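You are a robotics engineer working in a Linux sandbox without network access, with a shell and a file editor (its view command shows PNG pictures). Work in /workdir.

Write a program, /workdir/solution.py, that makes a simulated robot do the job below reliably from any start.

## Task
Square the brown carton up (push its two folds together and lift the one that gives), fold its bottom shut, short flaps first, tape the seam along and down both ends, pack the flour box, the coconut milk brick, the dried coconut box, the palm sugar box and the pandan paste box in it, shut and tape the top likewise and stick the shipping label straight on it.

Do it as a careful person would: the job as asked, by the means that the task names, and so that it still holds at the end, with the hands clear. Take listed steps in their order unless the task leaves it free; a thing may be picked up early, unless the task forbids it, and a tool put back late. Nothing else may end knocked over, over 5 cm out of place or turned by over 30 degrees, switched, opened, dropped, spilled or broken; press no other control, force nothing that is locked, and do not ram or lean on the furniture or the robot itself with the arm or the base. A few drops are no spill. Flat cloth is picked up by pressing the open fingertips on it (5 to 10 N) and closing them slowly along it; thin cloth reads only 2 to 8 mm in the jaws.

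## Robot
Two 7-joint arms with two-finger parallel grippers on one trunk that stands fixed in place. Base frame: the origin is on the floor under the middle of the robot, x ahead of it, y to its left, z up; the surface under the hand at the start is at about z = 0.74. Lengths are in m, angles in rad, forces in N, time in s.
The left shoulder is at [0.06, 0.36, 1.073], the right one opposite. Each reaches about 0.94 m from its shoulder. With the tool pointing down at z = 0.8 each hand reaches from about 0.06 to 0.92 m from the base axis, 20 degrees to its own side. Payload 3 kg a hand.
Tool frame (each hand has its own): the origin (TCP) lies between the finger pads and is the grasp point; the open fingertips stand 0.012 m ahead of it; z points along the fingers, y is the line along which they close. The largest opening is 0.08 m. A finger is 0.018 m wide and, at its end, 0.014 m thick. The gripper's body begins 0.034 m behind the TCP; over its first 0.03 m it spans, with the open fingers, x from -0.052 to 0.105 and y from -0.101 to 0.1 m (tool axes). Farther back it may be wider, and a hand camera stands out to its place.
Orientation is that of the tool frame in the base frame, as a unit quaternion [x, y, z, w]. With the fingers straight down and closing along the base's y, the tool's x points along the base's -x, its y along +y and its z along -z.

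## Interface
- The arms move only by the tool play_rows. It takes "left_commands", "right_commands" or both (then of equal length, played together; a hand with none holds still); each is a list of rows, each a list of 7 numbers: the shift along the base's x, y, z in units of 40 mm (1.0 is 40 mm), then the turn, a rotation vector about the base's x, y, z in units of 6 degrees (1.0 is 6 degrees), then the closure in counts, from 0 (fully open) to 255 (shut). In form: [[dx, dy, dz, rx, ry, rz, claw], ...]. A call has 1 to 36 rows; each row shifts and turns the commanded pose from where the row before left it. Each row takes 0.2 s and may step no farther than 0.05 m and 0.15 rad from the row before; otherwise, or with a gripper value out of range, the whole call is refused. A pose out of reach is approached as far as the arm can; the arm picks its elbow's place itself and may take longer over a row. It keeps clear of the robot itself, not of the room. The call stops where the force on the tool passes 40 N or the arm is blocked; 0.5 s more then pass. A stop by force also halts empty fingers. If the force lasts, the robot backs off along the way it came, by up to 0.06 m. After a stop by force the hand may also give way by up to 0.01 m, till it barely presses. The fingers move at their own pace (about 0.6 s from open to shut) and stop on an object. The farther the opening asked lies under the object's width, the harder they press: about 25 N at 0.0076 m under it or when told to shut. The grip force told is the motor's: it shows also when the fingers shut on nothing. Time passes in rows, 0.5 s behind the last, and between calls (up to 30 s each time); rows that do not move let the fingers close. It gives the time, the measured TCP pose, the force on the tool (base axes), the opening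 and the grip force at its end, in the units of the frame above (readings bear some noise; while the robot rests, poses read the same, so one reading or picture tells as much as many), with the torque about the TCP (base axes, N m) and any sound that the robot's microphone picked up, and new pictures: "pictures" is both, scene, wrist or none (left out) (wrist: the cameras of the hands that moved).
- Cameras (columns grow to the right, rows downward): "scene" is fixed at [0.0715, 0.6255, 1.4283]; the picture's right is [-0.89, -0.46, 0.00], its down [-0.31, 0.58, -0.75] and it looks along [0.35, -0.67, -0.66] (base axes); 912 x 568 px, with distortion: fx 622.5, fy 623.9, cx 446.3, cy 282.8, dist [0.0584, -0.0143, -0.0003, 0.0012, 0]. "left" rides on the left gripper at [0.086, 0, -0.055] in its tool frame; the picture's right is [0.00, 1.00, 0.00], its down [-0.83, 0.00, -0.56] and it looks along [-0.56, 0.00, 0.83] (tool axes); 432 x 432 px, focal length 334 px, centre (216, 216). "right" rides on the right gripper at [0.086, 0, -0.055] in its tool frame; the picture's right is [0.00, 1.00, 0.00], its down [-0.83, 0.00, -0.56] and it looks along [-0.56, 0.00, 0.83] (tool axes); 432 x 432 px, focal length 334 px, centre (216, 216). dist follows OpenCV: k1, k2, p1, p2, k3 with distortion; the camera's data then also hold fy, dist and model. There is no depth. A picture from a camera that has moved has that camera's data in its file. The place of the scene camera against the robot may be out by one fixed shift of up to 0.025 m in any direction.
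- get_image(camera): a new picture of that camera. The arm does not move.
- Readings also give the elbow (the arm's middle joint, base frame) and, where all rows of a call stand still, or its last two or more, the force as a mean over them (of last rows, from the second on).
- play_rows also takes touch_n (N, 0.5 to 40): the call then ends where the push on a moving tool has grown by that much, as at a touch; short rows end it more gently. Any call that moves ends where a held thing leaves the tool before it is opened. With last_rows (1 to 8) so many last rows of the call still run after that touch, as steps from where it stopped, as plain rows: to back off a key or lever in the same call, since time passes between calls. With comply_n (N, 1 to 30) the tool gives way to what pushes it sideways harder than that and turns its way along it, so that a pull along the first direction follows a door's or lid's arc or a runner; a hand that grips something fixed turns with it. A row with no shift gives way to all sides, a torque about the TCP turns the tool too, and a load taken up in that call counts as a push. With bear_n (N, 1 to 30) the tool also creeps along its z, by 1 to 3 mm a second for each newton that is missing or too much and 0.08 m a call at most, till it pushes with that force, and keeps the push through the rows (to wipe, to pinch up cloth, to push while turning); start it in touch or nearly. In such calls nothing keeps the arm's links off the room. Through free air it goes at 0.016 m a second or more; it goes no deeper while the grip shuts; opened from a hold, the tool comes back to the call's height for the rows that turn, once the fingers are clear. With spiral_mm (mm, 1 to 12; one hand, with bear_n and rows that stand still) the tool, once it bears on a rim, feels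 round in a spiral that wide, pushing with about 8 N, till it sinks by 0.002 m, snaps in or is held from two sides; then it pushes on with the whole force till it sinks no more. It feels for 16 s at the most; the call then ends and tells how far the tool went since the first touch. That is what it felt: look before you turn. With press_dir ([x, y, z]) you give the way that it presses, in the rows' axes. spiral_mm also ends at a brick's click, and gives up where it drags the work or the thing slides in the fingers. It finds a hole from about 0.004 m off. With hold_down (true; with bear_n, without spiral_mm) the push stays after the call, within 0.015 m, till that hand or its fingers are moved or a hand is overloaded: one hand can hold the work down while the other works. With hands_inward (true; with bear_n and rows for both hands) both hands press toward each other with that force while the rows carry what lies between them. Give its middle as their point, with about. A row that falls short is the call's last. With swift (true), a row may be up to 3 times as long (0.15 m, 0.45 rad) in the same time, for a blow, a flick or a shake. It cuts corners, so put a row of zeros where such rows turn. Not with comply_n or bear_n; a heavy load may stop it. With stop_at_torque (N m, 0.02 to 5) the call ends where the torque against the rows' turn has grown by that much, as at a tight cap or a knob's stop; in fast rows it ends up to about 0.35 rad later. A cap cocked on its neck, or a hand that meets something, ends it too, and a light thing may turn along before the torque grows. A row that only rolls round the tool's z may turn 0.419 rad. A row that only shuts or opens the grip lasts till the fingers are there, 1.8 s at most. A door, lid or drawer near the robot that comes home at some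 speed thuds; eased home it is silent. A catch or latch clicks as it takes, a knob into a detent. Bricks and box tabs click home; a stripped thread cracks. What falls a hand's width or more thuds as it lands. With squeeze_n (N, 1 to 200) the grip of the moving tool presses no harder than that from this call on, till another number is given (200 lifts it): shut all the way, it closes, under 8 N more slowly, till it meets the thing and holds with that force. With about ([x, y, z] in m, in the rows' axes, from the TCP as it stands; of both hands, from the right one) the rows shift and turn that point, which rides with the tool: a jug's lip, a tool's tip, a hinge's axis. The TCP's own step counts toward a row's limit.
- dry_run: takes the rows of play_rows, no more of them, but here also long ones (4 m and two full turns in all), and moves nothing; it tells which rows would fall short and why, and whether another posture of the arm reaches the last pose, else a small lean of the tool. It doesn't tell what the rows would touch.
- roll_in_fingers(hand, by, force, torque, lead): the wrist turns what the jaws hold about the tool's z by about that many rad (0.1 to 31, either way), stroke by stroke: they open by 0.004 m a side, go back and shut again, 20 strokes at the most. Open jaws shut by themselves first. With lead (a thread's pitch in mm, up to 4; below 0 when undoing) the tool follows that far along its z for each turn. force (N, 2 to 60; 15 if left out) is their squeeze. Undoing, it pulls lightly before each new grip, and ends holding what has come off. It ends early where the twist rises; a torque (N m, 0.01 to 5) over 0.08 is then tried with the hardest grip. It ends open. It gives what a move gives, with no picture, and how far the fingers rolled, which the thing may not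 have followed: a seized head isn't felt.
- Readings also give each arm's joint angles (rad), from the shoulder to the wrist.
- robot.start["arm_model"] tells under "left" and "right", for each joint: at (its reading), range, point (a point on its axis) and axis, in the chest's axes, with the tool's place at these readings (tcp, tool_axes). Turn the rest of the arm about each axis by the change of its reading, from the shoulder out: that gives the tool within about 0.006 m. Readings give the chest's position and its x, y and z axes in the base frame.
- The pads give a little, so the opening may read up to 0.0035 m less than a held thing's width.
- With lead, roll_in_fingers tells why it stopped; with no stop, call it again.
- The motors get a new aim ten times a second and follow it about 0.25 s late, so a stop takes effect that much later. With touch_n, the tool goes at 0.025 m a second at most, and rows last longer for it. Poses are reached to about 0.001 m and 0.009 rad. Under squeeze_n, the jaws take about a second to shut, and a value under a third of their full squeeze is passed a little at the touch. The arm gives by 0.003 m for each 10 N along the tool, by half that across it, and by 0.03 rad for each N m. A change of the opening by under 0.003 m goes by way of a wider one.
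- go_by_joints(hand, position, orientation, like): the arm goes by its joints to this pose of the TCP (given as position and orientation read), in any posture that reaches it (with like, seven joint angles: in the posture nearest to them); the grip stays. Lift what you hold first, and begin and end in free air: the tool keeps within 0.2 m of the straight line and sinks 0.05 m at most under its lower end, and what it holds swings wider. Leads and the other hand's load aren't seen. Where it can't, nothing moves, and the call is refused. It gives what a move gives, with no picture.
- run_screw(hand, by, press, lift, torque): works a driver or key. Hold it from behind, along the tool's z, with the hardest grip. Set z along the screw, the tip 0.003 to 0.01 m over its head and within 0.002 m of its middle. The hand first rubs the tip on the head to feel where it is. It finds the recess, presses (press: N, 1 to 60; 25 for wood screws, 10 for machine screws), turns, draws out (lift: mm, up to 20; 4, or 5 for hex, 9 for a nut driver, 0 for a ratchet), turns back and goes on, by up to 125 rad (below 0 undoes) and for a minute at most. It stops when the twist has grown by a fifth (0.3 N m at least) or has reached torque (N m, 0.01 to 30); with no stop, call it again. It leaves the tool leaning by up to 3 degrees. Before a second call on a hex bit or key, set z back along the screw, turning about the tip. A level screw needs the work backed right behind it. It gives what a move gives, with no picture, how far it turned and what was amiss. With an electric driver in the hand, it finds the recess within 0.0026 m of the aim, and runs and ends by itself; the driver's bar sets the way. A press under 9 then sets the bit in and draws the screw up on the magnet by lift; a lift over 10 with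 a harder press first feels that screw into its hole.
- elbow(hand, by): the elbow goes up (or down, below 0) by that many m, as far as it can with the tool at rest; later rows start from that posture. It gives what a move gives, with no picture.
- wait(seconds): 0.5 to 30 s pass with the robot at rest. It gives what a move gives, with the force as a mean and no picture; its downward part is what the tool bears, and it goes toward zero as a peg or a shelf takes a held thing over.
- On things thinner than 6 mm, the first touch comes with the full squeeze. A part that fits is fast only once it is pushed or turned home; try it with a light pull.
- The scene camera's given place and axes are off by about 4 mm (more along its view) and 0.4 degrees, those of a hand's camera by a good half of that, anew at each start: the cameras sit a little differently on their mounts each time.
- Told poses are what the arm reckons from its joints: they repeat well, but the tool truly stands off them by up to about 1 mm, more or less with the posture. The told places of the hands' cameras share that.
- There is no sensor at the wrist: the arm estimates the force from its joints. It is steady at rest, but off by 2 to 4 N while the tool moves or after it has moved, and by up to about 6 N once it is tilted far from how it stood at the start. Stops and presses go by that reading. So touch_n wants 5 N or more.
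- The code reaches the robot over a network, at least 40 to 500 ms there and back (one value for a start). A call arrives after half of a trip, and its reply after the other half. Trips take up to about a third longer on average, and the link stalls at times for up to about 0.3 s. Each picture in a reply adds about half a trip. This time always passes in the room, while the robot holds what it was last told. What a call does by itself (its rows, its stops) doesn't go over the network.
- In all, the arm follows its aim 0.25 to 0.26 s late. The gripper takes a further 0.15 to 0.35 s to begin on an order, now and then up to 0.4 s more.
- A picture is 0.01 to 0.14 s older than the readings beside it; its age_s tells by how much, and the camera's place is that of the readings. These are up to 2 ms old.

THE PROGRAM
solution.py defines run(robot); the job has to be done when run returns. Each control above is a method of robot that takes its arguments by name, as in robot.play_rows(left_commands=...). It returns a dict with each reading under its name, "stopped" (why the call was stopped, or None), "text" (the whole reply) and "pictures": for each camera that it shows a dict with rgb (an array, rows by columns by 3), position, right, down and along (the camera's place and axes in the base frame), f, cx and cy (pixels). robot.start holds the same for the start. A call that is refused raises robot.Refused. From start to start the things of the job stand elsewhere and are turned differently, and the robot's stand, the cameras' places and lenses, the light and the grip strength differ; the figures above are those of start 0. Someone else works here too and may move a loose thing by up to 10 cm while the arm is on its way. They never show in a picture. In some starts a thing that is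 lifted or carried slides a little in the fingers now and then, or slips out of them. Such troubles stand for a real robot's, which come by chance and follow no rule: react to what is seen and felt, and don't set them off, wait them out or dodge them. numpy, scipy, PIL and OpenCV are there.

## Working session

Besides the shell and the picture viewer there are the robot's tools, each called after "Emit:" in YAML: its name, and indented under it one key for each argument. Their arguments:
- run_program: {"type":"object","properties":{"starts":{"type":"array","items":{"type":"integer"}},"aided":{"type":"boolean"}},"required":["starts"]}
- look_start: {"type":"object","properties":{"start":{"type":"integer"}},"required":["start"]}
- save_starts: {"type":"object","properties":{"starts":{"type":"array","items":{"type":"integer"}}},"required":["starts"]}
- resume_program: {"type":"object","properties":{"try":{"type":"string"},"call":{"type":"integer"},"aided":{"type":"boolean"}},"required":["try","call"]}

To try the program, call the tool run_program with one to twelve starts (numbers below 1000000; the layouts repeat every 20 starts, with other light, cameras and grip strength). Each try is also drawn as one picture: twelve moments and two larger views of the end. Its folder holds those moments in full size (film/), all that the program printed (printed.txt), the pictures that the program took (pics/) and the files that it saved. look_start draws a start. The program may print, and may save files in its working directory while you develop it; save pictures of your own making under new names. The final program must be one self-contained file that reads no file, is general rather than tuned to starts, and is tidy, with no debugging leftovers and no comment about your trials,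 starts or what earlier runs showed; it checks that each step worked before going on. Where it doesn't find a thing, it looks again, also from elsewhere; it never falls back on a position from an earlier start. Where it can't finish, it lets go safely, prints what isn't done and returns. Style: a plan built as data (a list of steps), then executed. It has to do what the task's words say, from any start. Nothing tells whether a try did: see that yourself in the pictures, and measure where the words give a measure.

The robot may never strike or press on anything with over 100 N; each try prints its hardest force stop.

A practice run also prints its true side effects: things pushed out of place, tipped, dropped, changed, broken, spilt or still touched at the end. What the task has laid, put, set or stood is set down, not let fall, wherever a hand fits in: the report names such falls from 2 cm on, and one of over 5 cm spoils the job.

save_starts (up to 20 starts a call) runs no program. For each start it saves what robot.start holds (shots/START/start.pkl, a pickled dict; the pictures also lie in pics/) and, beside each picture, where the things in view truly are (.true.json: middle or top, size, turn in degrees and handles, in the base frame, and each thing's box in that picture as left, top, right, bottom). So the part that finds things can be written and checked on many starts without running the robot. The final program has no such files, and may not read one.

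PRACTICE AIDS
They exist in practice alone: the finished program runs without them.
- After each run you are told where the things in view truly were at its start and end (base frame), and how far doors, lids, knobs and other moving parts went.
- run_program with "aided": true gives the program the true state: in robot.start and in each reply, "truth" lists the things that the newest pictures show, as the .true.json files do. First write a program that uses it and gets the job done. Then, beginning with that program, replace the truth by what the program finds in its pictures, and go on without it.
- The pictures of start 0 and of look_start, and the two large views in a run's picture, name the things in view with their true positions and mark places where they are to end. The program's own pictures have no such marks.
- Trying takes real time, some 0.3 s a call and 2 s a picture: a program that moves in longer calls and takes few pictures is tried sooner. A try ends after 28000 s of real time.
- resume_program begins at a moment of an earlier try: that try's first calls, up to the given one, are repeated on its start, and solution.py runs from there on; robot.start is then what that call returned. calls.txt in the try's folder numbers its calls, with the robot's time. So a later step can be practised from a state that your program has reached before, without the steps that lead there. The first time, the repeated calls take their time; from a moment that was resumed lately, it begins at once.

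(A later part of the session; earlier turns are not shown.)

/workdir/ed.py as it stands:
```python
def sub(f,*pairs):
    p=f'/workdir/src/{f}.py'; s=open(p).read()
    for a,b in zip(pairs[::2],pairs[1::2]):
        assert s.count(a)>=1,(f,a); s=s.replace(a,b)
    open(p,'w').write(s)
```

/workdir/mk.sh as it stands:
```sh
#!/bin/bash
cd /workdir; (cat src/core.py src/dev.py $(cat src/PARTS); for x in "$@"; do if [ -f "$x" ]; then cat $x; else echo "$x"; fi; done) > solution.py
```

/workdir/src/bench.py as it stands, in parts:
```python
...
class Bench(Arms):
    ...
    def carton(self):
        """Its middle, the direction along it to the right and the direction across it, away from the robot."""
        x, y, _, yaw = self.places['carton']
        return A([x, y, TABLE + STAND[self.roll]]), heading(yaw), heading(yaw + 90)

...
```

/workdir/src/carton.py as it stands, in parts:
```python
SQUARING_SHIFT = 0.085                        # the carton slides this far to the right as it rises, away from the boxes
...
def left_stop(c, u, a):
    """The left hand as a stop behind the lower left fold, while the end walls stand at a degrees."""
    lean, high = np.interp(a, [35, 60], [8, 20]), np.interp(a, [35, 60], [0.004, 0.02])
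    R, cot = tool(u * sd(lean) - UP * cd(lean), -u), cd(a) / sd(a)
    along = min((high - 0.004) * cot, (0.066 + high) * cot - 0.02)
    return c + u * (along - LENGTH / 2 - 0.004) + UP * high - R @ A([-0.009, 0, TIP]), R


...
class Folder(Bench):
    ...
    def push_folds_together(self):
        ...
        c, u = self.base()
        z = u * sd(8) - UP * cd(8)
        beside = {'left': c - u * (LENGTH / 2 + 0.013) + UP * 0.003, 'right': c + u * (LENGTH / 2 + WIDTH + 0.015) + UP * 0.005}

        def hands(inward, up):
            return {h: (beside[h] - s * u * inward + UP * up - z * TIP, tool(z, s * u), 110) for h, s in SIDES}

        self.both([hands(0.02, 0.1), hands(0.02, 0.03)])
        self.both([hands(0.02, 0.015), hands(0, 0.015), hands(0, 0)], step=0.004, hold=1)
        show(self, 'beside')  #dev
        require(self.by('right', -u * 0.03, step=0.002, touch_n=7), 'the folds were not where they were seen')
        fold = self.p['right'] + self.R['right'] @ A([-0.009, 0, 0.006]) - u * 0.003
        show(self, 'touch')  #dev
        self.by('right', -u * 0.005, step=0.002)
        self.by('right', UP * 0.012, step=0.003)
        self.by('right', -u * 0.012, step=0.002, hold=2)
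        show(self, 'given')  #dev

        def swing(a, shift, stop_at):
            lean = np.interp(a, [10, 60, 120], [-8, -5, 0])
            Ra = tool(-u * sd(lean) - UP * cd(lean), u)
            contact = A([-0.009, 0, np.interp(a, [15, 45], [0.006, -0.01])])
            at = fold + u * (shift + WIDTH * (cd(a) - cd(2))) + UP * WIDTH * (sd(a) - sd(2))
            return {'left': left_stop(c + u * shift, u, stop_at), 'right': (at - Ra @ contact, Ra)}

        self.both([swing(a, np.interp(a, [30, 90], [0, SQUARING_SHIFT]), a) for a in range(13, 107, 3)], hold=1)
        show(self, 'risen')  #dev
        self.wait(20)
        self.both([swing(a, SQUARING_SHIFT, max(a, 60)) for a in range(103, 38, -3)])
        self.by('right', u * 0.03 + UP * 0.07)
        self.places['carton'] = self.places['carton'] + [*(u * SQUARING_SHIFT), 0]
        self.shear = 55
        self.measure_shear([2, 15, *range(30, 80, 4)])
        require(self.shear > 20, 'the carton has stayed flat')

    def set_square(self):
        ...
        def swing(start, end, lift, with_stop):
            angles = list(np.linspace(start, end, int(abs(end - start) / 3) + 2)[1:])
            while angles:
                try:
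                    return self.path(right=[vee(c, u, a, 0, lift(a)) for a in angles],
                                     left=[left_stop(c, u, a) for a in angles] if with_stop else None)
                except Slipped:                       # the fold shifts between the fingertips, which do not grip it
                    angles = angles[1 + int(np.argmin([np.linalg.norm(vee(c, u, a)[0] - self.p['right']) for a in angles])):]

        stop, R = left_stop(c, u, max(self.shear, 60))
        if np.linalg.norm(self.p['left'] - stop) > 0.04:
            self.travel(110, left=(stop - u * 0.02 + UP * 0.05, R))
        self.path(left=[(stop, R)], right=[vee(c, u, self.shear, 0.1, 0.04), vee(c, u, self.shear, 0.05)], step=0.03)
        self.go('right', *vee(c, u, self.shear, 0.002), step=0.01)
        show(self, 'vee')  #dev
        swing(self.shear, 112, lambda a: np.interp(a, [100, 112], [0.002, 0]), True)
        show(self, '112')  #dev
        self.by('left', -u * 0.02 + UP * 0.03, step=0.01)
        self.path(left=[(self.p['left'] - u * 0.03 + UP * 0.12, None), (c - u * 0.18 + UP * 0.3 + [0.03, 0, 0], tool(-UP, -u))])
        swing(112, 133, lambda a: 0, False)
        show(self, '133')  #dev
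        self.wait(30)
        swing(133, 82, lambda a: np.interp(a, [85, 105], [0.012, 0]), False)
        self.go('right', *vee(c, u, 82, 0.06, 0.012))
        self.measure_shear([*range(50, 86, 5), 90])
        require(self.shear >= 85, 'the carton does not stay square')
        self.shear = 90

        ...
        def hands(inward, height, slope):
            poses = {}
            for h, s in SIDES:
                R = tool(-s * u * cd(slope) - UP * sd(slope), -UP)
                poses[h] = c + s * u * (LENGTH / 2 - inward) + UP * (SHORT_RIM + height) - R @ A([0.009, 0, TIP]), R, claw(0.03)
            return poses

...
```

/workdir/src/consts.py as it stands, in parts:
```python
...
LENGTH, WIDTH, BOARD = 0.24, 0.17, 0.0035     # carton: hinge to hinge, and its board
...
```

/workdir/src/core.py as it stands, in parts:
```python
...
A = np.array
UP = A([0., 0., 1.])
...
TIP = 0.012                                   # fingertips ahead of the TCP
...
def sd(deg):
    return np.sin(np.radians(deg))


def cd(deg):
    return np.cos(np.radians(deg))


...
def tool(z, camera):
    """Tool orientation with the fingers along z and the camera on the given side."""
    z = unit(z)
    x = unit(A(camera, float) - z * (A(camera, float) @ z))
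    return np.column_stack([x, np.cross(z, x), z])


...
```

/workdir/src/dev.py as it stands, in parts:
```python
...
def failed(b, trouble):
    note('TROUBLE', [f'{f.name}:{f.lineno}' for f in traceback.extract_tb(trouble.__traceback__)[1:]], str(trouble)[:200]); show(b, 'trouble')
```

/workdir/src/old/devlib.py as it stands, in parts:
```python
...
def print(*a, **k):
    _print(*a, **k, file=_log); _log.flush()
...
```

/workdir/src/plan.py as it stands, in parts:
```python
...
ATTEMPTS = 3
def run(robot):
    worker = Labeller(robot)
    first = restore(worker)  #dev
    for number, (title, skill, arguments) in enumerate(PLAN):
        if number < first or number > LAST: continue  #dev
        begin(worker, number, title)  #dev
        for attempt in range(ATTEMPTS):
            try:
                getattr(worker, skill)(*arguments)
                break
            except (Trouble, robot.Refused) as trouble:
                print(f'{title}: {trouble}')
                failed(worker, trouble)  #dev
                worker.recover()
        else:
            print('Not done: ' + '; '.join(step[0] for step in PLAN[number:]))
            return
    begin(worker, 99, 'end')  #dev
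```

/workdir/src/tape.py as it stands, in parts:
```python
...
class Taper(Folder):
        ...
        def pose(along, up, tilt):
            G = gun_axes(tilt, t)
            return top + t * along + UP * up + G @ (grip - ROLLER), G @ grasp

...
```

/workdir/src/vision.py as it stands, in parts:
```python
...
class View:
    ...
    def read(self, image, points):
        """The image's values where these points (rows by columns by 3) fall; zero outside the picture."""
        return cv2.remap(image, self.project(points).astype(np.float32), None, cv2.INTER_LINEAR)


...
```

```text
truly, at the end (base frame, m): brown carton middle [0.38, -0.028, 0.742], turned -79.0 degrees; flour box middle [0.35, 0.133, 0.76], turned -176.0 degrees; brown carton inside top [0.336, -0.037, 0.828], turned -79.0 degrees; coconut milk brick middle [0.302, 0.239, 0.758], turned -61.0 degrees; dried coconut box middle [0.591, 0.019, 0.759], turned -94.0 degrees; palm sugar box middle [0.633, -0.125, 0.757], turned -95.0 degrees; pandan paste box middle [0.496, 0.25, 0.757], turned -80.0 degrees; shipping label middle [0.58, 0.18, 0.815], turned -100.0 degrees; brown carton left wall middle [0.373, 0.006, 0.749], turned to 2.0 degrees (shut 90.0, open 0.0); brown carton left bottom flap middle [0.285, -0.012, 0.749], turned to 0.0 degrees (shut 90.0, open 0.0); brown carton left top flap middle [0.461, 0.024, 0.749], turned to 0.0 degrees (shut 90.0, open 0.0); brown carton front bottom flap middle [0.288, -0.047, 0.742], turned to 0.0 degrees (shut 90.0, open 0.0); brown carton front top flap middle [0.472, -0.01, 0.742], turned to 0.0 degrees (shut 90.0, open 0.0); brown carton back wall middle [0.413, -0.195, 0.752], turned to 178.0 degrees (shut 90.0, open 0.0); brown carton back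 bottom flap middle [0.321, -0.213, 0.752], turned to 0.0 degrees (shut 90.0, open 0.0); brown carton back top flap middle [0.505, -0.177, 0.752], turned to 0.1 degrees (shut 90.0, open 0.0)
truly, parts that move: brown carton back top flap turns from 90 (shut) to 0 (open) degrees: 0 at the start, 0 to 0.1 on the way, 0.1 at the end; brown carton back wall turns from 90 (shut) to 0 (open) degrees: 178 at the start, 178 to 178 on the way, 178 at the end; brown carton front top flap turns from 90 (shut) to 0 (open) degrees: 0 at the start, 0 to 0 on the way, 0 at the end; brown carton left top flap turns from 90 (shut) to 0 (open) degrees: 0 at the start, 0 to 0 on the way, 0 at the end; brown carton left wall turns from 90 (shut) to 0 (open) degrees: 2 at the start, 2 to 2 on the way, 2 at the end; brown carton back bottom flap turns from 90 (shut) to 0 (open) degrees: 0 at the start, 0 to 0 on the way, 0 at the end; brown carton front bottom flap turns from 90 (shut) to 0 (open) degrees: 0 at the start, 0 to 0 on the way, 0 at the end; brown carton left bottom flap turns from 90 (shut) to 0 (open) degrees: 0 at the start, 0 to 0 on the way, 0 at the end
push the folds together: the carton has stayed flat
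Not done: push the folds together; set the carton square; turn it bottom up; fold the short bottom flaps; fold the long bottom flaps; swing it round for the gun; tape the bottom; put the gun back; swing it back; turn it on its side; turn it top up; set it clear of the boxes; pack the flour box; pack the coconut milk brick; pack the dried coconut box; pack the palm sugar box; pack the pandan paste box; set it within easy reach; fold the short top flaps; fold the long top flaps; swing it round for the gun; tape the top; put the gun back; stick the label on; take the hands away

start 12: the program ran to its end; ended at 55 s after 20 calls; force stops 1, the hardest at 40 N; side effects: none; picture: runs/053_start12/film.png
truly, at the start (base frame, m): brown carton middle [0.403, 0.055, 0.742], turned -80.0 degrees; flour box middle [0.529, 0.267, 0.76], turned 115.0 degrees; brown carton inside top [0.359, 0.047, 0.828], turned -80.0 degrees; coconut milk brick middle [0.356, 0.318, 0.758], turned -100.0 degrees; dried coconut box middle [0.612, 0.059, 0.759], turned -108.0 degrees; palm sugar box middle [0.642, -0.208, 0.757], turned 137.0 degrees; pandan paste box middle [0.433, 0.357, 0.757], turned -94.0 degrees; shipping label middle [0.669, 0.308, 0.815], turned -120.0 degrees; brown carton back top flap middle [0.525, -0.097, 0.752], turned to 0.0 degrees (shut 90.0, open 0.0); brown carton back wall middle [0.432, -0.113, 0.752], turned to 178.0 degrees (shut 90.0, open 0.0); wooden pusher middle [0.503, 0.425, 0.781], turned -90.0 degrees; brown carton back bottom flap middle [0.34, -0.129, 0.752], turned to 0.0 degrees (shut 90.0, open 0.0); brown carton front top flap middle [0.496, 0.071, 0.742], turned to 0.0 degrees (shut 90.0, open 0.0); brown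 carton left top flap middle [0.486, 0.104, 0.749], turned to 0.0 degrees (shut 90.0, open 0.0); brown carton left wall middle [0.397, 0.089, 0.749], turned to 2.0 degrees (shut 90.0, open 0.0); crank handle middle [0.39, 0.476, 0.753], turned 0.0 degrees
truly, at the end (base frame, m): brown carton middle [0.402, 0.064, 0.742], turned -80.0 degrees; flour box middle [0.529, 0.267, 0.76], turned 115.0 degrees; brown carton inside top [0.358, 0.057, 0.828], turned -80.0 degrees; coconut milk brick middle [0.356, 0.318, 0.758], turned -100.0 degrees; dried coconut box middle [0.612, 0.059, 0.759], turned -108.0 degrees; palm sugar box middle [0.642, -0.208, 0.757], turned 137.0 degrees; pandan paste box middle [0.433, 0.357, 0.757], turned -94.0 degrees; shipping label middle [0.669, 0.308, 0.815], turned -120.0 degrees; brown carton left wall middle [0.396, 0.1, 0.76], turned to 9.5 degrees (shut 90.0, open 0.0); brown carton right wall middle [0.438, -0.137, 0.756], turned to 9.5 degrees (shut 90.0, open 0.0); brown carton back wall middle [0.431, -0.101, 0.774], turned to 170.5 degrees (shut 90.0, open 0.0); brown carton left bottom flap middle [0.307, 0.085, 0.76], turned to 0.0 degrees (shut 90.0, open 0.0); brown carton left top flap middle [0.484, 0.116, 0.76], turned to 0.0 degrees (shut 90.0, open 0.0); brown carton right top flap middle [0.526, -0.121, 0.756], turned to -0.0 degrees (shut 90.0, open 0.0); brown carton right bottom flap middle [0.349, -0.152, 0.756], turned to -0.0 degrees (shut 90.0, open 0.0); brown carton back top flap middle [0.524, -0.084, 0.774], turned to 0.0 degrees (shut 90.0, open 0.0)
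truly, parts that move: brown carton back top flap turns from 90 (shut) to 0 (open) degrees: 0 at the start, 0 to 0 on the way, 0 at the end; brown carton back wall turns from 90 (shut) to 0 (open) degrees: 178 at the start, 129.2 to 178 on the way, 170.5 at the end; brown carton back bottom flap turns from 90 (shut) to 0 (open) degrees: 0 at the start, 0 to 0 on the way, 0 at the end; brown carton front top flap turns from 90 (shut) to 0 (open) degrees: 0 at the start, 0 to 0 on the way, 0 at the end; brown carton left top flap turns from 90 (shut) to 0 (open) degrees: 0 at the start, 0 to 0 on the way, 0 at the end; brown carton left wall turns from 90 (shut) to 0 (open) degrees: 2 at the start, 2 to 50.8 on the way, 9.5 at the end; brown carton left bottom flap turns from 90 (shut) to 0 (open) degrees: 0 at the start, 0 to 0 on the way, 0 at the end; brown carton front bottom flap turns from 90 (shut) to 0 (open) degrees: 0 at the start, 0 to 0.2 on the way, 0.1 at the end
push the folds together: stopped in row 16 (right hand): the force on the tool passed its limit at 40 N (the readings are from after the stop); the commanded pose is now the measured one
Not done: push the folds together; set the carton square; turn it bottom up; fold the short bottom flaps; fold the long bottom flaps; swing it round for the gun; tape the bottom; put the gun back; swing it back; turn it on its side; turn it top up; set it clear of the boxes; pack the flour box; pack the coconut milk brick; pack the dried coconut box; pack the palm sugar box; pack the pandan paste box; set it within easy reach; fold the short top flaps; fold the long top flaps; swing it round for the gun; tape the top; put the gun back; stick the label on; take the hands away

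start 13: the program ran to its end; ended at 57 s after 20 calls; force stops 1, the hardest at 40 N; side effects: none; picture: runs/053_start13/film.png
truly, at the start (base frame, m): flour box middle [0.435, 0.137, 0.76], turned -23.0 degrees; brown carton inside top [0.484, -0.062, 0.828], turned -95.0 degrees; coconut milk brick middle [0.435, 0.283, 0.758], turned -148.0 degrees; dried coconut box middle [0.732, 0.083, 0.759], turned -84.0 degrees; palm sugar box middle [0.717, -0.248, 0.757], turned 24.0 degrees; pandan paste box middle [0.538, 0.247, 0.757], turned -115.0 degrees; shipping label middle [0.634, 0.242, 0.815], turned -94.0 degrees; label feeder middle [0.66, 0.24, 0.777], turned -94.0 degrees; wooden pusher middle [0.553, 0.375, 0.781], turned -90.0 degrees; brown carton back wall middle [0.514, -0.235, 0.752], turned to 178.0 degrees (shut 90.0, open 0.0); brown carton back bottom flap middle [0.421, -0.227, 0.752], turned to 0.0 degrees (shut 90.0, open 0.0); brown carton right wall middle [0.511, -0.27, 0.745], turned to 2.0 degrees (shut 90.0, open 0.0); brown carton back top flap middle [0.608, -0.243, 0.752], turned to 0.0 degrees (shut 90.0, open 0.0); brown carton right bottom flap middle [0.421, -0.262, 0.745], turned to -0.0 degrees (shut 90.0, open 0.0); brown carton right top flap middle [0.601, -0.277, 0.745], turned to -0.0 degrees (shut 90.0, open 0.0); brown carton front bottom flap middle [0.435, -0.057, 0.742], turned to 0.0 degrees (shut 90.0, open 0.0)
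truly, at the end (base frame, m): brown carton middle [0.531, -0.063, 0.742], turned -95.0 degrees; flour box middle [0.435, 0.137, 0.76], turned -23.0 degrees; brown carton inside top [0.487, -0.059, 0.828], turned -95.0 degrees; coconut milk brick middle [0.435, 0.283, 0.758], turned -148.0 degrees; dried coconut box middle [0.732, 0.083, 0.759], turned -84.0 degrees; palm sugar box middle [0.717, -0.248, 0.757], turned 24.0 degrees; pandan paste box middle [0.538, 0.247, 0.757], turned -115.0 degrees; brown carton left wall middle [0.534, -0.026, 0.763], turned to 12.1 degrees (shut 90.0, open 0.0); brown carton back wall middle [0.517, -0.229, 0.781], turned to 167.9 degrees (shut 90.0, open 0.0); brown carton right wall middle [0.514, -0.266, 0.76], turned to 12.1 degrees (shut 90.0, open 0.0); brown carton left bottom flap middle [0.445, -0.018, 0.763], turned to 0.0 degrees (shut 90.0, open 0.0); brown carton left top flap middle [0.624, -0.033, 0.763], turned to 0.0 degrees (shut 90.0, open 0.0); brown carton back top flap middle [0.611, -0.236, 0.781], turned to 0.0 degrees (shut 90.0, open 0.0); brown carton back bottom flap middle [0.424, -0.221, 0.781], turned to 0.0 degrees (shut 90.0, open 0.0); brown carton right top flap middle [0.604, -0.273, 0.76], turned to -0.0 degrees (shut 90.0, open 0.0); brown carton right bottom flap middle [0.425, -0.258, 0.76], turned to -0.0 degrees (shut 90.0, open 0.0)
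truly, parts that move: brown carton back wall turns from 90 (shut) to 0 (open) degrees: 178 at the start, 126.4 to 178 on the way, 167.9 at the end; brown carton back bottom flap turns from 90 (shut) to 0 (open) degrees: 0 at the start, 0 to 0 on the way, 0 at the end; brown carton right wall turns from 90 (shut) to 0 (open) degrees: 2 at the start, 2 to 53.6 on the way, 12.1 at the end; brown carton back top flap turns from 90 (shut) to 0 (open) degrees: 0 at the start, 0 to 0 on the way, 0 at the end; brown carton right bottom flap turns from 90 (shut) to 0 (open) degrees: -0 at the start, -0 to -0 on the way, -0 at the end; brown carton right top flap turns from 90 (shut) to 0 (open) degrees: -0 at the start, -0 to -0 on the way, -0 at the end; brown carton front bottom flap turns from 90 (shut) to 0 (open) degrees: 0 at the start, 0 to 1.2 on the way, 1.1 at the end; brown carton left bottom flap turns from 90 (shut) to 0 (open) degrees: 0 at the start, 0 to 0 on the way, 0 at the end
push the folds together: stopped in row 17 (right hand): the force on the tool passed its limit at 40 N (the readings are from after the stop); the commanded pose is now the measured one
Not done: push the folds together; set the carton square; turn it bottom up; fold the short bottom flaps; fold the long bottom flaps; swing it round for the gun; tape the bottom; put the gun back; swing it back; turn it on its side; turn it top up; set it clear of the boxes; pack the flour box; pack the coconut milk brick; pack the dried coconut box; pack the palm sugar box; pack the pandan paste box; set it within easy reach; fold the short top flaps; fold the long top flaps; swing it round for the gun; tape the top; put the gun back; stick the label on; take the hands away

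start 16: the program ran to its end; ended at 57 s after 20 calls; force stops 1, the hardest at 40 N; side effects: none; picture: runs/053_start16/film.png
truly, at the start (base frame, m): flour box middle [0.407, 0.086, 0.76], turned 8.0 degrees; brown carton inside top [0.392, -0.098, 0.828], turned -92.0 degrees; coconut milk brick middle [0.363, 0.185, 0.758], turned 46.0 degrees; dried coconut box middle [0.614, -0.023, 0.759], turned -104.0 degrees; palm sugar box middle [0.621, -0.345, 0.757], turned 18.0 degrees; shipping label middle [0.688, 0.117, 0.815], turned -51.0 degrees; label feeder middle [0.708, 0.133, 0.777], turned -51.0 degrees; carton leaflet middle [0.777, -0.179, 0.873], turned -90.0 degrees; press leaflet middle [0.792, -0.245, 1.383], turned -90.0 degrees; brown carton back top flap middle [0.525, -0.273, 0.752], turned to 0.0 degrees (shut 90.0, open 0.0); wooden pusher middle [0.453, 0.325, 0.781], turned -90.0 degrees; brown carton right top flap middle [0.52, -0.308, 0.745], turned to -0.0 degrees (shut 90.0, open 0.0); brown carton front top flap middle [0.53, -0.103, 0.742], turned to 0.0 degrees (shut 90.0, open 0.0); brown carton back wall middle [0.431, -0.27, 0.752], turned to 178.0 degrees (shut 90.0, open 0.0); brown carton left top flap middle [0.528, -0.068, 0.749], turned to 0.0 degrees (shut 90.0, open 0.0); brown carton right wall middle [0.43, -0.305, 0.745], turned to 2.0 degrees (shut 90.0, open 0.0)
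truly, at the end (base frame, m): brown carton middle [0.433, -0.066, 0.742], turned -93.0 degrees; flour box middle [0.407, 0.092, 0.76], turned 4.0 degrees; brown carton inside top [0.388, -0.064, 0.828], turned -93.0 degrees; dried coconut box middle [0.615, -0.023, 0.759], turned -103.0 degrees; palm sugar box middle [0.621, -0.345, 0.757], turned 18.0 degrees; shipping label middle [0.688, 0.117, 0.815], turned -51.0 degrees; brown carton left wall middle [0.435, -0.03, 0.759], turned to 9.1 degrees (shut 90.0, open 0.0); brown carton left top flap middle [0.525, -0.035, 0.759], turned to 0.0 degrees (shut 90.0, open 0.0); brown carton right wall middle [0.421, -0.27, 0.755], turned to 9.1 degrees (shut 90.0, open 0.0); brown carton left bottom flap middle [0.345, -0.025, 0.759], turned to 0.2 degrees (shut 90.0, open 0.0); red tape gun middle [0.454, -0.485, 0.769], turned 9.0 degrees; brown carton back wall middle [0.423, -0.234, 0.773], turned to 170.9 degrees (shut 90.0, open 0.0); brown carton right top flap middle [0.511, -0.275, 0.756], turned to 0.6 degrees (shut 90.0, open 0.0); brown carton back top flap middle [0.517, -0.239, 0.773], turned to -0.0 degrees (shut 90.0, open 0.0); brown carton right bottom flap middle [0.331, -0.265, 0.756], turned to 0.5 degrees (shut 90.0, open 0.0); brown carton front top flap middle [0.527, -0.072, 0.742], turned to 0.6 degrees (shut 90.0, open 0.0)
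truly, parts that move: brown carton back top flap turns from 90 (shut) to 0 (open) degrees: 0 at the start, 0 to 0 on the way, -0 at the end; brown carton right top flap turns from 90 (shut) to 0 (open) degrees: -0 at the start, -0 to 0.6 on the way, 0.6 at the end; brown carton front top flap turns from 90 (shut) to 0 (open) degrees: 0 at the start, 0 to 0.6 on the way, 0.6 at the end; brown carton back wall turns from 90 (shut) to 0 (open) degrees: 178 at the start, 130.6 to 178 on the way, 170.9 at the end; brown carton left top flap turns from 90 (shut) to 0 (open) degrees: 0 at the start, 0 to 0 on the way, 0 at the end; brown carton right wall turns from 90 (shut) to 0 (open) degrees: 2 at the start, 2 to 49.4 on the way, 9.1 at the end; brown carton left wall turns from 90 (shut) to 0 (open) degrees: 2 at the start, 2 to 49.4 on the way, 9.1 at the end; brown carton left bottom flap turns from 90 (shut) to 0 (open) degrees: 0 at the start, 0 to 0.2 on the way, 0.2 at the end
push the folds together: stopped in row 15 (right hand): the force on the tool passed its limit at 40 N (the readings are from after the stop); the commanded pose is now the measured one
Not done: push the folds together; set the carton square; turn it bottom up; fold the short bottom flaps; fold the long bottom flaps; swing it round for the gun; tape the bottom; put the gun back; swing it back; turn it on its side; turn it top up; set it clear of the boxes; pack the flour box; pack the coconut milk brick; pack the dried coconut box; pack the palm sugar box; pack the pandan paste box; set it within easy reach; fold the short top flaps; fold the long top flaps; swing it round for the gun; tape the top; put the gun back; stick the label on; take the hands away

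start 19: the program ran to its end; ended at 55 s after 20 calls; force stops 1, the hardest at 40 N; side effects: kit carton right is still touched; kit carton left is still touched; picture: runs/053_start19/film.png
truly, at the start (base frame, m): brown carton middle [0.428, -0.069, 0.742], turned -78.0 degrees; flour box middle [0.382, 0.12, 0.76], turned 167.0 degrees; brown carton inside top [0.384, -0.078, 0.828], turned -78.0 degrees; coconut milk brick middle [0.344, 0.301, 0.758], turned -98.0 degrees; dried coconut box middle [0.618, 0.044, 0.759], turned 98.0 degrees; palm sugar box middle [0.639, -0.223, 0.757], turned 92.0 degrees; pandan paste box middle [0.47, 0.244, 0.757], turned 116.0 degrees; shipping label middle [0.575, 0.264, 0.815], turned -104.0 degrees; label feeder middle [0.6, 0.257, 0.777], turned -104.0 degrees; wooden pusher middle [0.453, 0.375, 0.781], turned -90.0 degrees; brown carton back top flap middle [0.555, -0.215, 0.752], turned to 0.0 degrees (shut 90.0, open 0.0); carton leaflet middle [0.779, -0.113, 0.873], turned -90.0 degrees; brown carton back wall middle [0.464, -0.235, 0.752], turned to 178.0 degrees (shut 90.0, open 0.0); red tape gun middle [0.494, -0.42, 0.769], turned 9.0 degrees; crank handle middle [0.34, 0.426, 0.753], turned 0.0 degrees; grater frame middle [0.523, 0.61, 0.812], turned -90.0 degrees
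truly, at the end (base frame, m): brown carton middle [0.464, -0.078, 0.851], turned -62.0 degrees; flour box middle [0.379, 0.129, 0.76], turned 172.0 degrees; brown carton inside top [0.399, -0.134, 0.899], turned -62.0 degrees; coconut milk brick middle [0.344, 0.301, 0.758], turned -98.0 degrees; dried coconut box middle [0.618, 0.044, 0.759], turned 98.0 degrees; palm sugar box middle [0.639, -0.223, 0.757], turned 92.0 degrees; pandan paste box middle [0.47, 0.244, 0.757], turned 116.0 degrees; shipping label middle [0.575, 0.264, 0.815], turned -104.0 degrees; brown carton left wall middle [0.399, -0.047, 0.948], turned to 67.8 degrees (shut 90.0, open 0.0); brown carton right wall middle [0.506, -0.246, 0.859], turned to 67.8 degrees (shut 90.0, open 0.0); brown carton left top flap middle [0.475, -0.026, 0.992], turned to 0.0 degrees (shut 90.0, open 0.0); brown carton back wall middle [0.441, -0.215, 0.956], turned to 112.2 degrees (shut 90.0, open 0.0); brown carton left bottom flap middle [0.324, -0.068, 0.905], turned to 0.0 degrees (shut 90.0, open 0.0); brown carton right bottom flap middle [0.431, -0.267, 0.816], turned to -0.0 degrees (shut 90.0, open 0.0); brown carton right top flap middle [0.582, -0.225, 0.903], turned to -0.0 degrees (shut 90.0, open 0.0); brown carton back bottom flap middle [0.363, -0.237, 0.911], turned to 0.0 degrees (shut 90.0, open 0.0)
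truly, parts that move: brown carton back top flap turns from 90 (shut) to 0 (open) degrees: 0 at the start, 0 to 0 on the way, 0 at the end; brown carton back wall turns from 90 (shut) to 0 (open) degrees: 178 at the start, 112.2 to 178 on the way, 112.2 at the end; brown carton left wall turns from 90 (shut) to 0 (open) degrees: 2 at the start, 2 to 67.8 on the way, 67.8 at the end; brown carton left bottom flap turns from 90 (shut) to 0 (open) degrees: 0 at the start, 0 to 0 on the way, 0 at the end; brown carton front bottom flap turns from 90 (shut) to 0 (open) degrees: 0 at the start, 0 to 0 on the way, 0 at the end; brown carton back bottom flap turns from 90 (shut) to 0 (open) degrees: 0 at the start, 0 to 0 on the way, 0 at the end; brown carton left top flap turns from 90 (shut) to 0 (open) degrees: 0 at the start, 0 to 0 on the way, 0 at the end; brown carton front top flap turns from 90 (shut) to 0 (open) degrees: 0 at the start, 0 to 0 on the way, 0 at the end
push the folds together: stopped in row 16 (right hand): the force on the tool passed its limit at 40 N (the readings are from after the stop); the commanded pose is now the measured one
Not done: push the folds together; set the carton square; turn it bottom up; fold the short bottom flaps; fold the long bottom flaps; swing it round for the gun; tape the bottom; put the gun back; swing it back; turn it on its side; turn it top up; set it clear of the boxes; pack the flour box; pack the coconut milk brick; pack the dried coconut box; pack the palm sugar box; pack the pandan paste box; set it within easy reach; fold the short top flaps; fold the long top flaps; swing it round for the gun; tape the top; put the gun back; stick the label on; take the hands away
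```

```bash
cd /workdir
cat > lg2 <<'E'
#!/bin/bash
# lg2 run regex [tail]
for d in $(ls -dv /workdir/runs/$1_start*); do echo "== ${d##*/}"; grep -E "${2:-.}" $d/log.txt | sed 's/; the commanded pose.*//; s/ (the readings are from after the stop)//' | cut -c1-${4:-170} | tail -${3:-12}; grep -A3 Traceback $d/printed.txt | head -0; tail -4 $d/printed.txt | grep -E "Error|line [0-9]"; done
E
chmod +x lg2; cat runs/053_start4/log.txt | cut -c1-150; ./lg2 053 'beside|touch\]|given|trouble\]' 4 | sed 's/#[0-9]*//' | head -60
```

```text
0 find everything #0 t=0 real=0
   carton 0.45 @ 517 -104 -90 err -0.8 -1.3 0.0  lW=2 (s2)
front 0.399 back 0.837
   flour box 1.03 @ 555 107 19 err -1.3 0.7 -0.8 z 20 (s4)
   coconut m 1.11 @ 492 275 -13 err -0.3 0.9 0.6 z 18 (s4)
   dried coc 1.20 @ 749 28 68 err -0.6 0.2 0.1 z 19 (s4)
   palm suga 0.94 @ 741 -167 1 err -0.2 -1.6 -0.6 z 17 (s4)
   pandan pa 0.88 @ 662 211 29 err -1.3 0.8 0.2 z 17 (s4)
   gun 1.38 @ 562 -515 13 err -1.1 -1.0 1.2 z 29 (s4)
   label 1.56 @ 792 186 30 err 1.6 1.3 -1.1 z 75 (s4)
1 push the folds together #6 t=10 real=50
   carton 0.49 @ 518 -104 -90 err 0.4 -1.3 0.1  bW=178 lW=2 rW=2 (s6)
  [beside] #11 |L 519 31 754 F -1 1 2 w46 |R 519 -408 757 F 0 2 -1 w46
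STOPPED stopped in row 10 (right hand): the force on the tool changed by as much as was asked; the commanded pose now lies on the row's line, as far a
  [touch] #12 |L 519 33 754 F -0 0 0 w46 |R 519 -395 757 F -1 -0 -3 w46
  [given] #15 |L 520 41 754 F -1 18 5 w46 |R 519 -386 768 F -0 -21 -0 w46
STOPPED stopped in row 11 (left hand): the force on the tool passed its limit at 40 N (the readings are from after the stop); the commanded pose is no
TROUBLE ['push_folds_together:787', 'both:740', 'path:164'] stopped in row 11 (left hand): the force on the tool passed its limit at 40 N (the reading
  [trouble] #16 |L 520 29 754 F -0 3 -1 w46 |R 519 -375 843 F -1 -0 -0 w46
== 053_start0
  [beside]  |L 387 139 755 F -1 0 0 w46 |R 363 -298 756 F -1 -2 0 w46
  [touch]  |L 387 141 755 F -1 1 -1 w46 |R 364 -287 756 F 1 -1 0 w46
  [given]  |L 387 149 755 F 0 24 1 w46 |R 364 -277 768 F 1 -25 0 w46
  [trouble]  |L 386 124 760 F -0 4 -1 w46 |R 366 -263 865 F 1 -2 1 w46 j4:0.10
== 053_start1
  [beside]  |L 362 103 754 F 1 0 2 w46 |R 459 -324 757 F -1 -0 2 w46
  [touch]  |L 361 105 754 F 0 1 1 w46 |R 456 -313 756 F -0 -1 -0 w46
  [given]  |L 359 111 754 F -5 20 5 w46 |R 455 -304 768 F 4 -24 2 w46
  [trouble]  |L 361 104 754 F -2 3 -0 w46 |R 453 -293 835 F 1 -5 -0 w46
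== 053_start3
  [beside]  |L 433 88 755 F -0 0 1 w46 |R 433 -351 757 F 2 0 -1 w46
  [touch]  |L 433 90 755 F -0 1 -0 w46 |R 432 -338 757 F 1 0 -1 w46
  [given]  |L 434 98 754 F -0 21 4 w46 |R 432 -329 768 F 1 -26 0 w46
  [trouble]  |L 434 67 762 F -0 2 -2 w46 |R 435 -311 878 F 3 -3 2 w46
== 053_start4
  [beside]  |L 519 31 754 F -1 1 2 w46 |R 519 -408 757 F 0 2 -1 w46
  [touch]  |L 519 33 754 F -0 0 0 w46 |R 519 -395 757 F -1 -0 -3 w46
  [given]  |L 520 41 754 F -1 18 5 w46 |R 519 -386 768 F -0 -21 -0 w46
  [trouble]  |L 520 29 754 F -0 3 -1 w46 |R 519 -375 843 F -1 -0 -0 w46
== 053_start5
  [beside]  |L 535 136 756 F 1 -1 3 w46 |R 534 -302 757 F -0 -0 1 w46
  [touch]  |L 535 137 756 F 1 -1 2 w46 |R 534 -292 757 F -1 -2 1 w46
  [given]  |L 536 144 756 F 0 16 2 w46 |R 534 -283 767 F -2 -20 0 w46
  [trouble]  |L 537 103 768 F -0 -1 3 w46 |R 538 -260 882 F -1 -1 -1 w46
== 053_start7
  [beside]  |L 438 88 755 F -0 0 -1 w46 |R 419 -352 757 F -1 1 0 w46
  [touch]  |L 438 90 754 F -0 -0 -1 w46 |R 420 -339 756 F -2 -1 -0 w46
  [given]  |L 438 97 754 F 2 20 2 w46 |R 420 -330 768 F -1 -25 0 w46
  [trouble]  |L 437 86 754 F -1 4 1 w46 |R 422 -319 840 F -2 -1 -0 w46
== 053_start8
  [beside]  |L 582 34 755 F 0 -1 -1 w46 |R 583 -405 757 F -0 1 1 w46
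  [touch]  |L 582 37 755 F 1 -1 -2 w46 |R 583 -391 757 F -2 -2 -2 w46
  [given]  |L 584 44 754 F -2 13 2 w46 |R 583 -383 768 F 1 -16 -1 w46
  [trouble]  |L 585 7 763 F 2 0 -3 w46 |R 585 -364 875 F -2 -2 -1 w46
== 053_start10
  [beside]  |L 355 87 760 F -2 -1 15 w46 |R 439 -342 757 F -1 1 1 w46
  [touch]  |L 355 88 761 F 2 -1 0 w46 |R 435 -319 757 F -2 2 -2 w46
  [given]  |L 355 88 761 F 0 -2 1 w46 |R 431 -302 769 F 0 -0 1 w46
  [trouble]  |L 373 -3 773 F -0 -0 -2 w46 |R 302 -219 1028 F 2 1 -1 w80 j4:0.09
== 053_start12
  [beside]  |L 378 189 754 F 1 0 1 w46 |R 454 -242 757 F -1 0 1 w46
  [touch]  |L 378 190 754 F -1 0 -2 w46 |R 453 -232 757 F 0 -1 0 w46
  [given]  |L 376 197 754 F -4 21 2 w46 |R 451 -223 768 F 4 -23 2 w46
  [trouble]  |L 382 162 763 F 0 1 -2 w46 |R 451 -205 876 F -0 -2 1 w46
== 053_start13
  [beside]  |L 540 68 756 F 1 2 0 w46 |R 505 -369 758 F -0 -0 2 w46
  [touch]  |L 541 70 755 F -1 2 0 w46 |R 505 -357 757 F -1 -2 -2 w46
  [given]  |L 542 78 755 F 2 19 0 w46 |R 505 -348 768 F -1 -22 -1 w46
  [trouble]  |L 538 33 766 F 2 2 -2 w46 |R 510 -322 880 F 1 -2 -2 w46
== 053_start16
  [beside]  |L 440 34 756 F 1 1 0 w46 |R 426 -405 757 F 1 -0 2 w46
  [touch]  |L 440 37 755 F 1 2 -1 w46 |R 426 -392 757 F 1 -1 -1 w46
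  [given]  |L 441 44 755 F 2 21 2 w46 |R 426 -382 769 F -0 -24 2 w46
  [trouble]  |L 442 14 760 F 1 2 -3 w46 |R 431 -365 874 F 0 -5 0 w46
== 053_start19
  [beside]  |L 401 64 757 F -5 2 9 w46 |R 491 -364 757 F -1 1 2 w46
  [touch]  |L 401 65 757 F -2 3 2 w46 |R 489 -354 757 F -0 0 2 w46
  [given]  |L 400 73 757 F -5 21 6 w46 |R 486 -346 768 F 3 -21 2 w46
  [trouble]  |L 408 34 764 F -1 2 -2 w46 |R 485 -324 874 F -1 -1 0 w46
```

```bash
cd /workdir; python3 - <<'E'
from ed import sub
s=open('src/carton.py').read()
a=s.index("    lean, high = np.interp(a, [35"); b=s.index("def vee")
s=s[:a]+'''    lean, high = np.interp(a, [85, 106], [8, 17]), np.interp(a, [85, 106], [0, 0.011])
    R, heel = tool(u * sd(lean) - UP * cd(lean), -u), A([-0.009, 0, TIP])
    body = [R @ ([-0.052, 0, z] - heel) for z in (-0.05, -0.088)]
    along = min(0, *((q[2] + high) * cd(a) / sd(a) - q @ u for q in body))
    return c + u * (along - LENGTH / 2 - 0.004) + UP * (high + 0.004) - R @ heel, R


'''+s[b:]
open('src/carton.py','w').write(s)
sub('carton',"def swing(a, shift, stop_at):","def swing(a, shift, most):","np.interp(a, [15, 45], [0.006, -0.01])","np.interp(most, [75, 103], [0.006, -0.008])",
"left_stop(c + u * shift, u, stop_at)","left_stop(c + u * shift, u, a)","swing(a, SQUARING_SHIFT, max(a, 60))","swing(a, SQUARING_SHIFT, 106)",
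"        def hands(inward, up):\n            return {h: (beside[h] - s * u * inward + UP * up - z * TIP,","        def hands(inward, up, clearing=0.):\n            return {h: (beside[h] - s * u * inward - u * clearing * (s < 0) + UP * up - z * TIP,",
"hands(0, 0.015), hands(0, 0)]","hands(0, 0.015, 0.008), hands(0, 0.012), hands(0, 0)]",
"swing(self.shear, 112, lambda a: np.interp(a, [100, 112], [0.002, 0]), True)","swing(self.shear, 108, lambda a: np.interp(a, [96, 108], [0.002, 0]), True)","swing(112, 133","swing(108, 133","left_stop(c, u, max(self.shear, 60))","left_stop(c, u, self.shear)")
sub('plan',"            print('Not done: ' +","            return  #dev\n            print('Not done: ' +","                print(f'{title}: {trouble}')\n                failed(worker, trouble)  #dev\n","                failed(worker, trouble)  #dev\n                print(f'{title}: {trouble}'.split(';')[0])\n")
E
./mk.sh "LAST=8; ATTEMPTS=1; TRUST=0"
```

```text
(no output)
```

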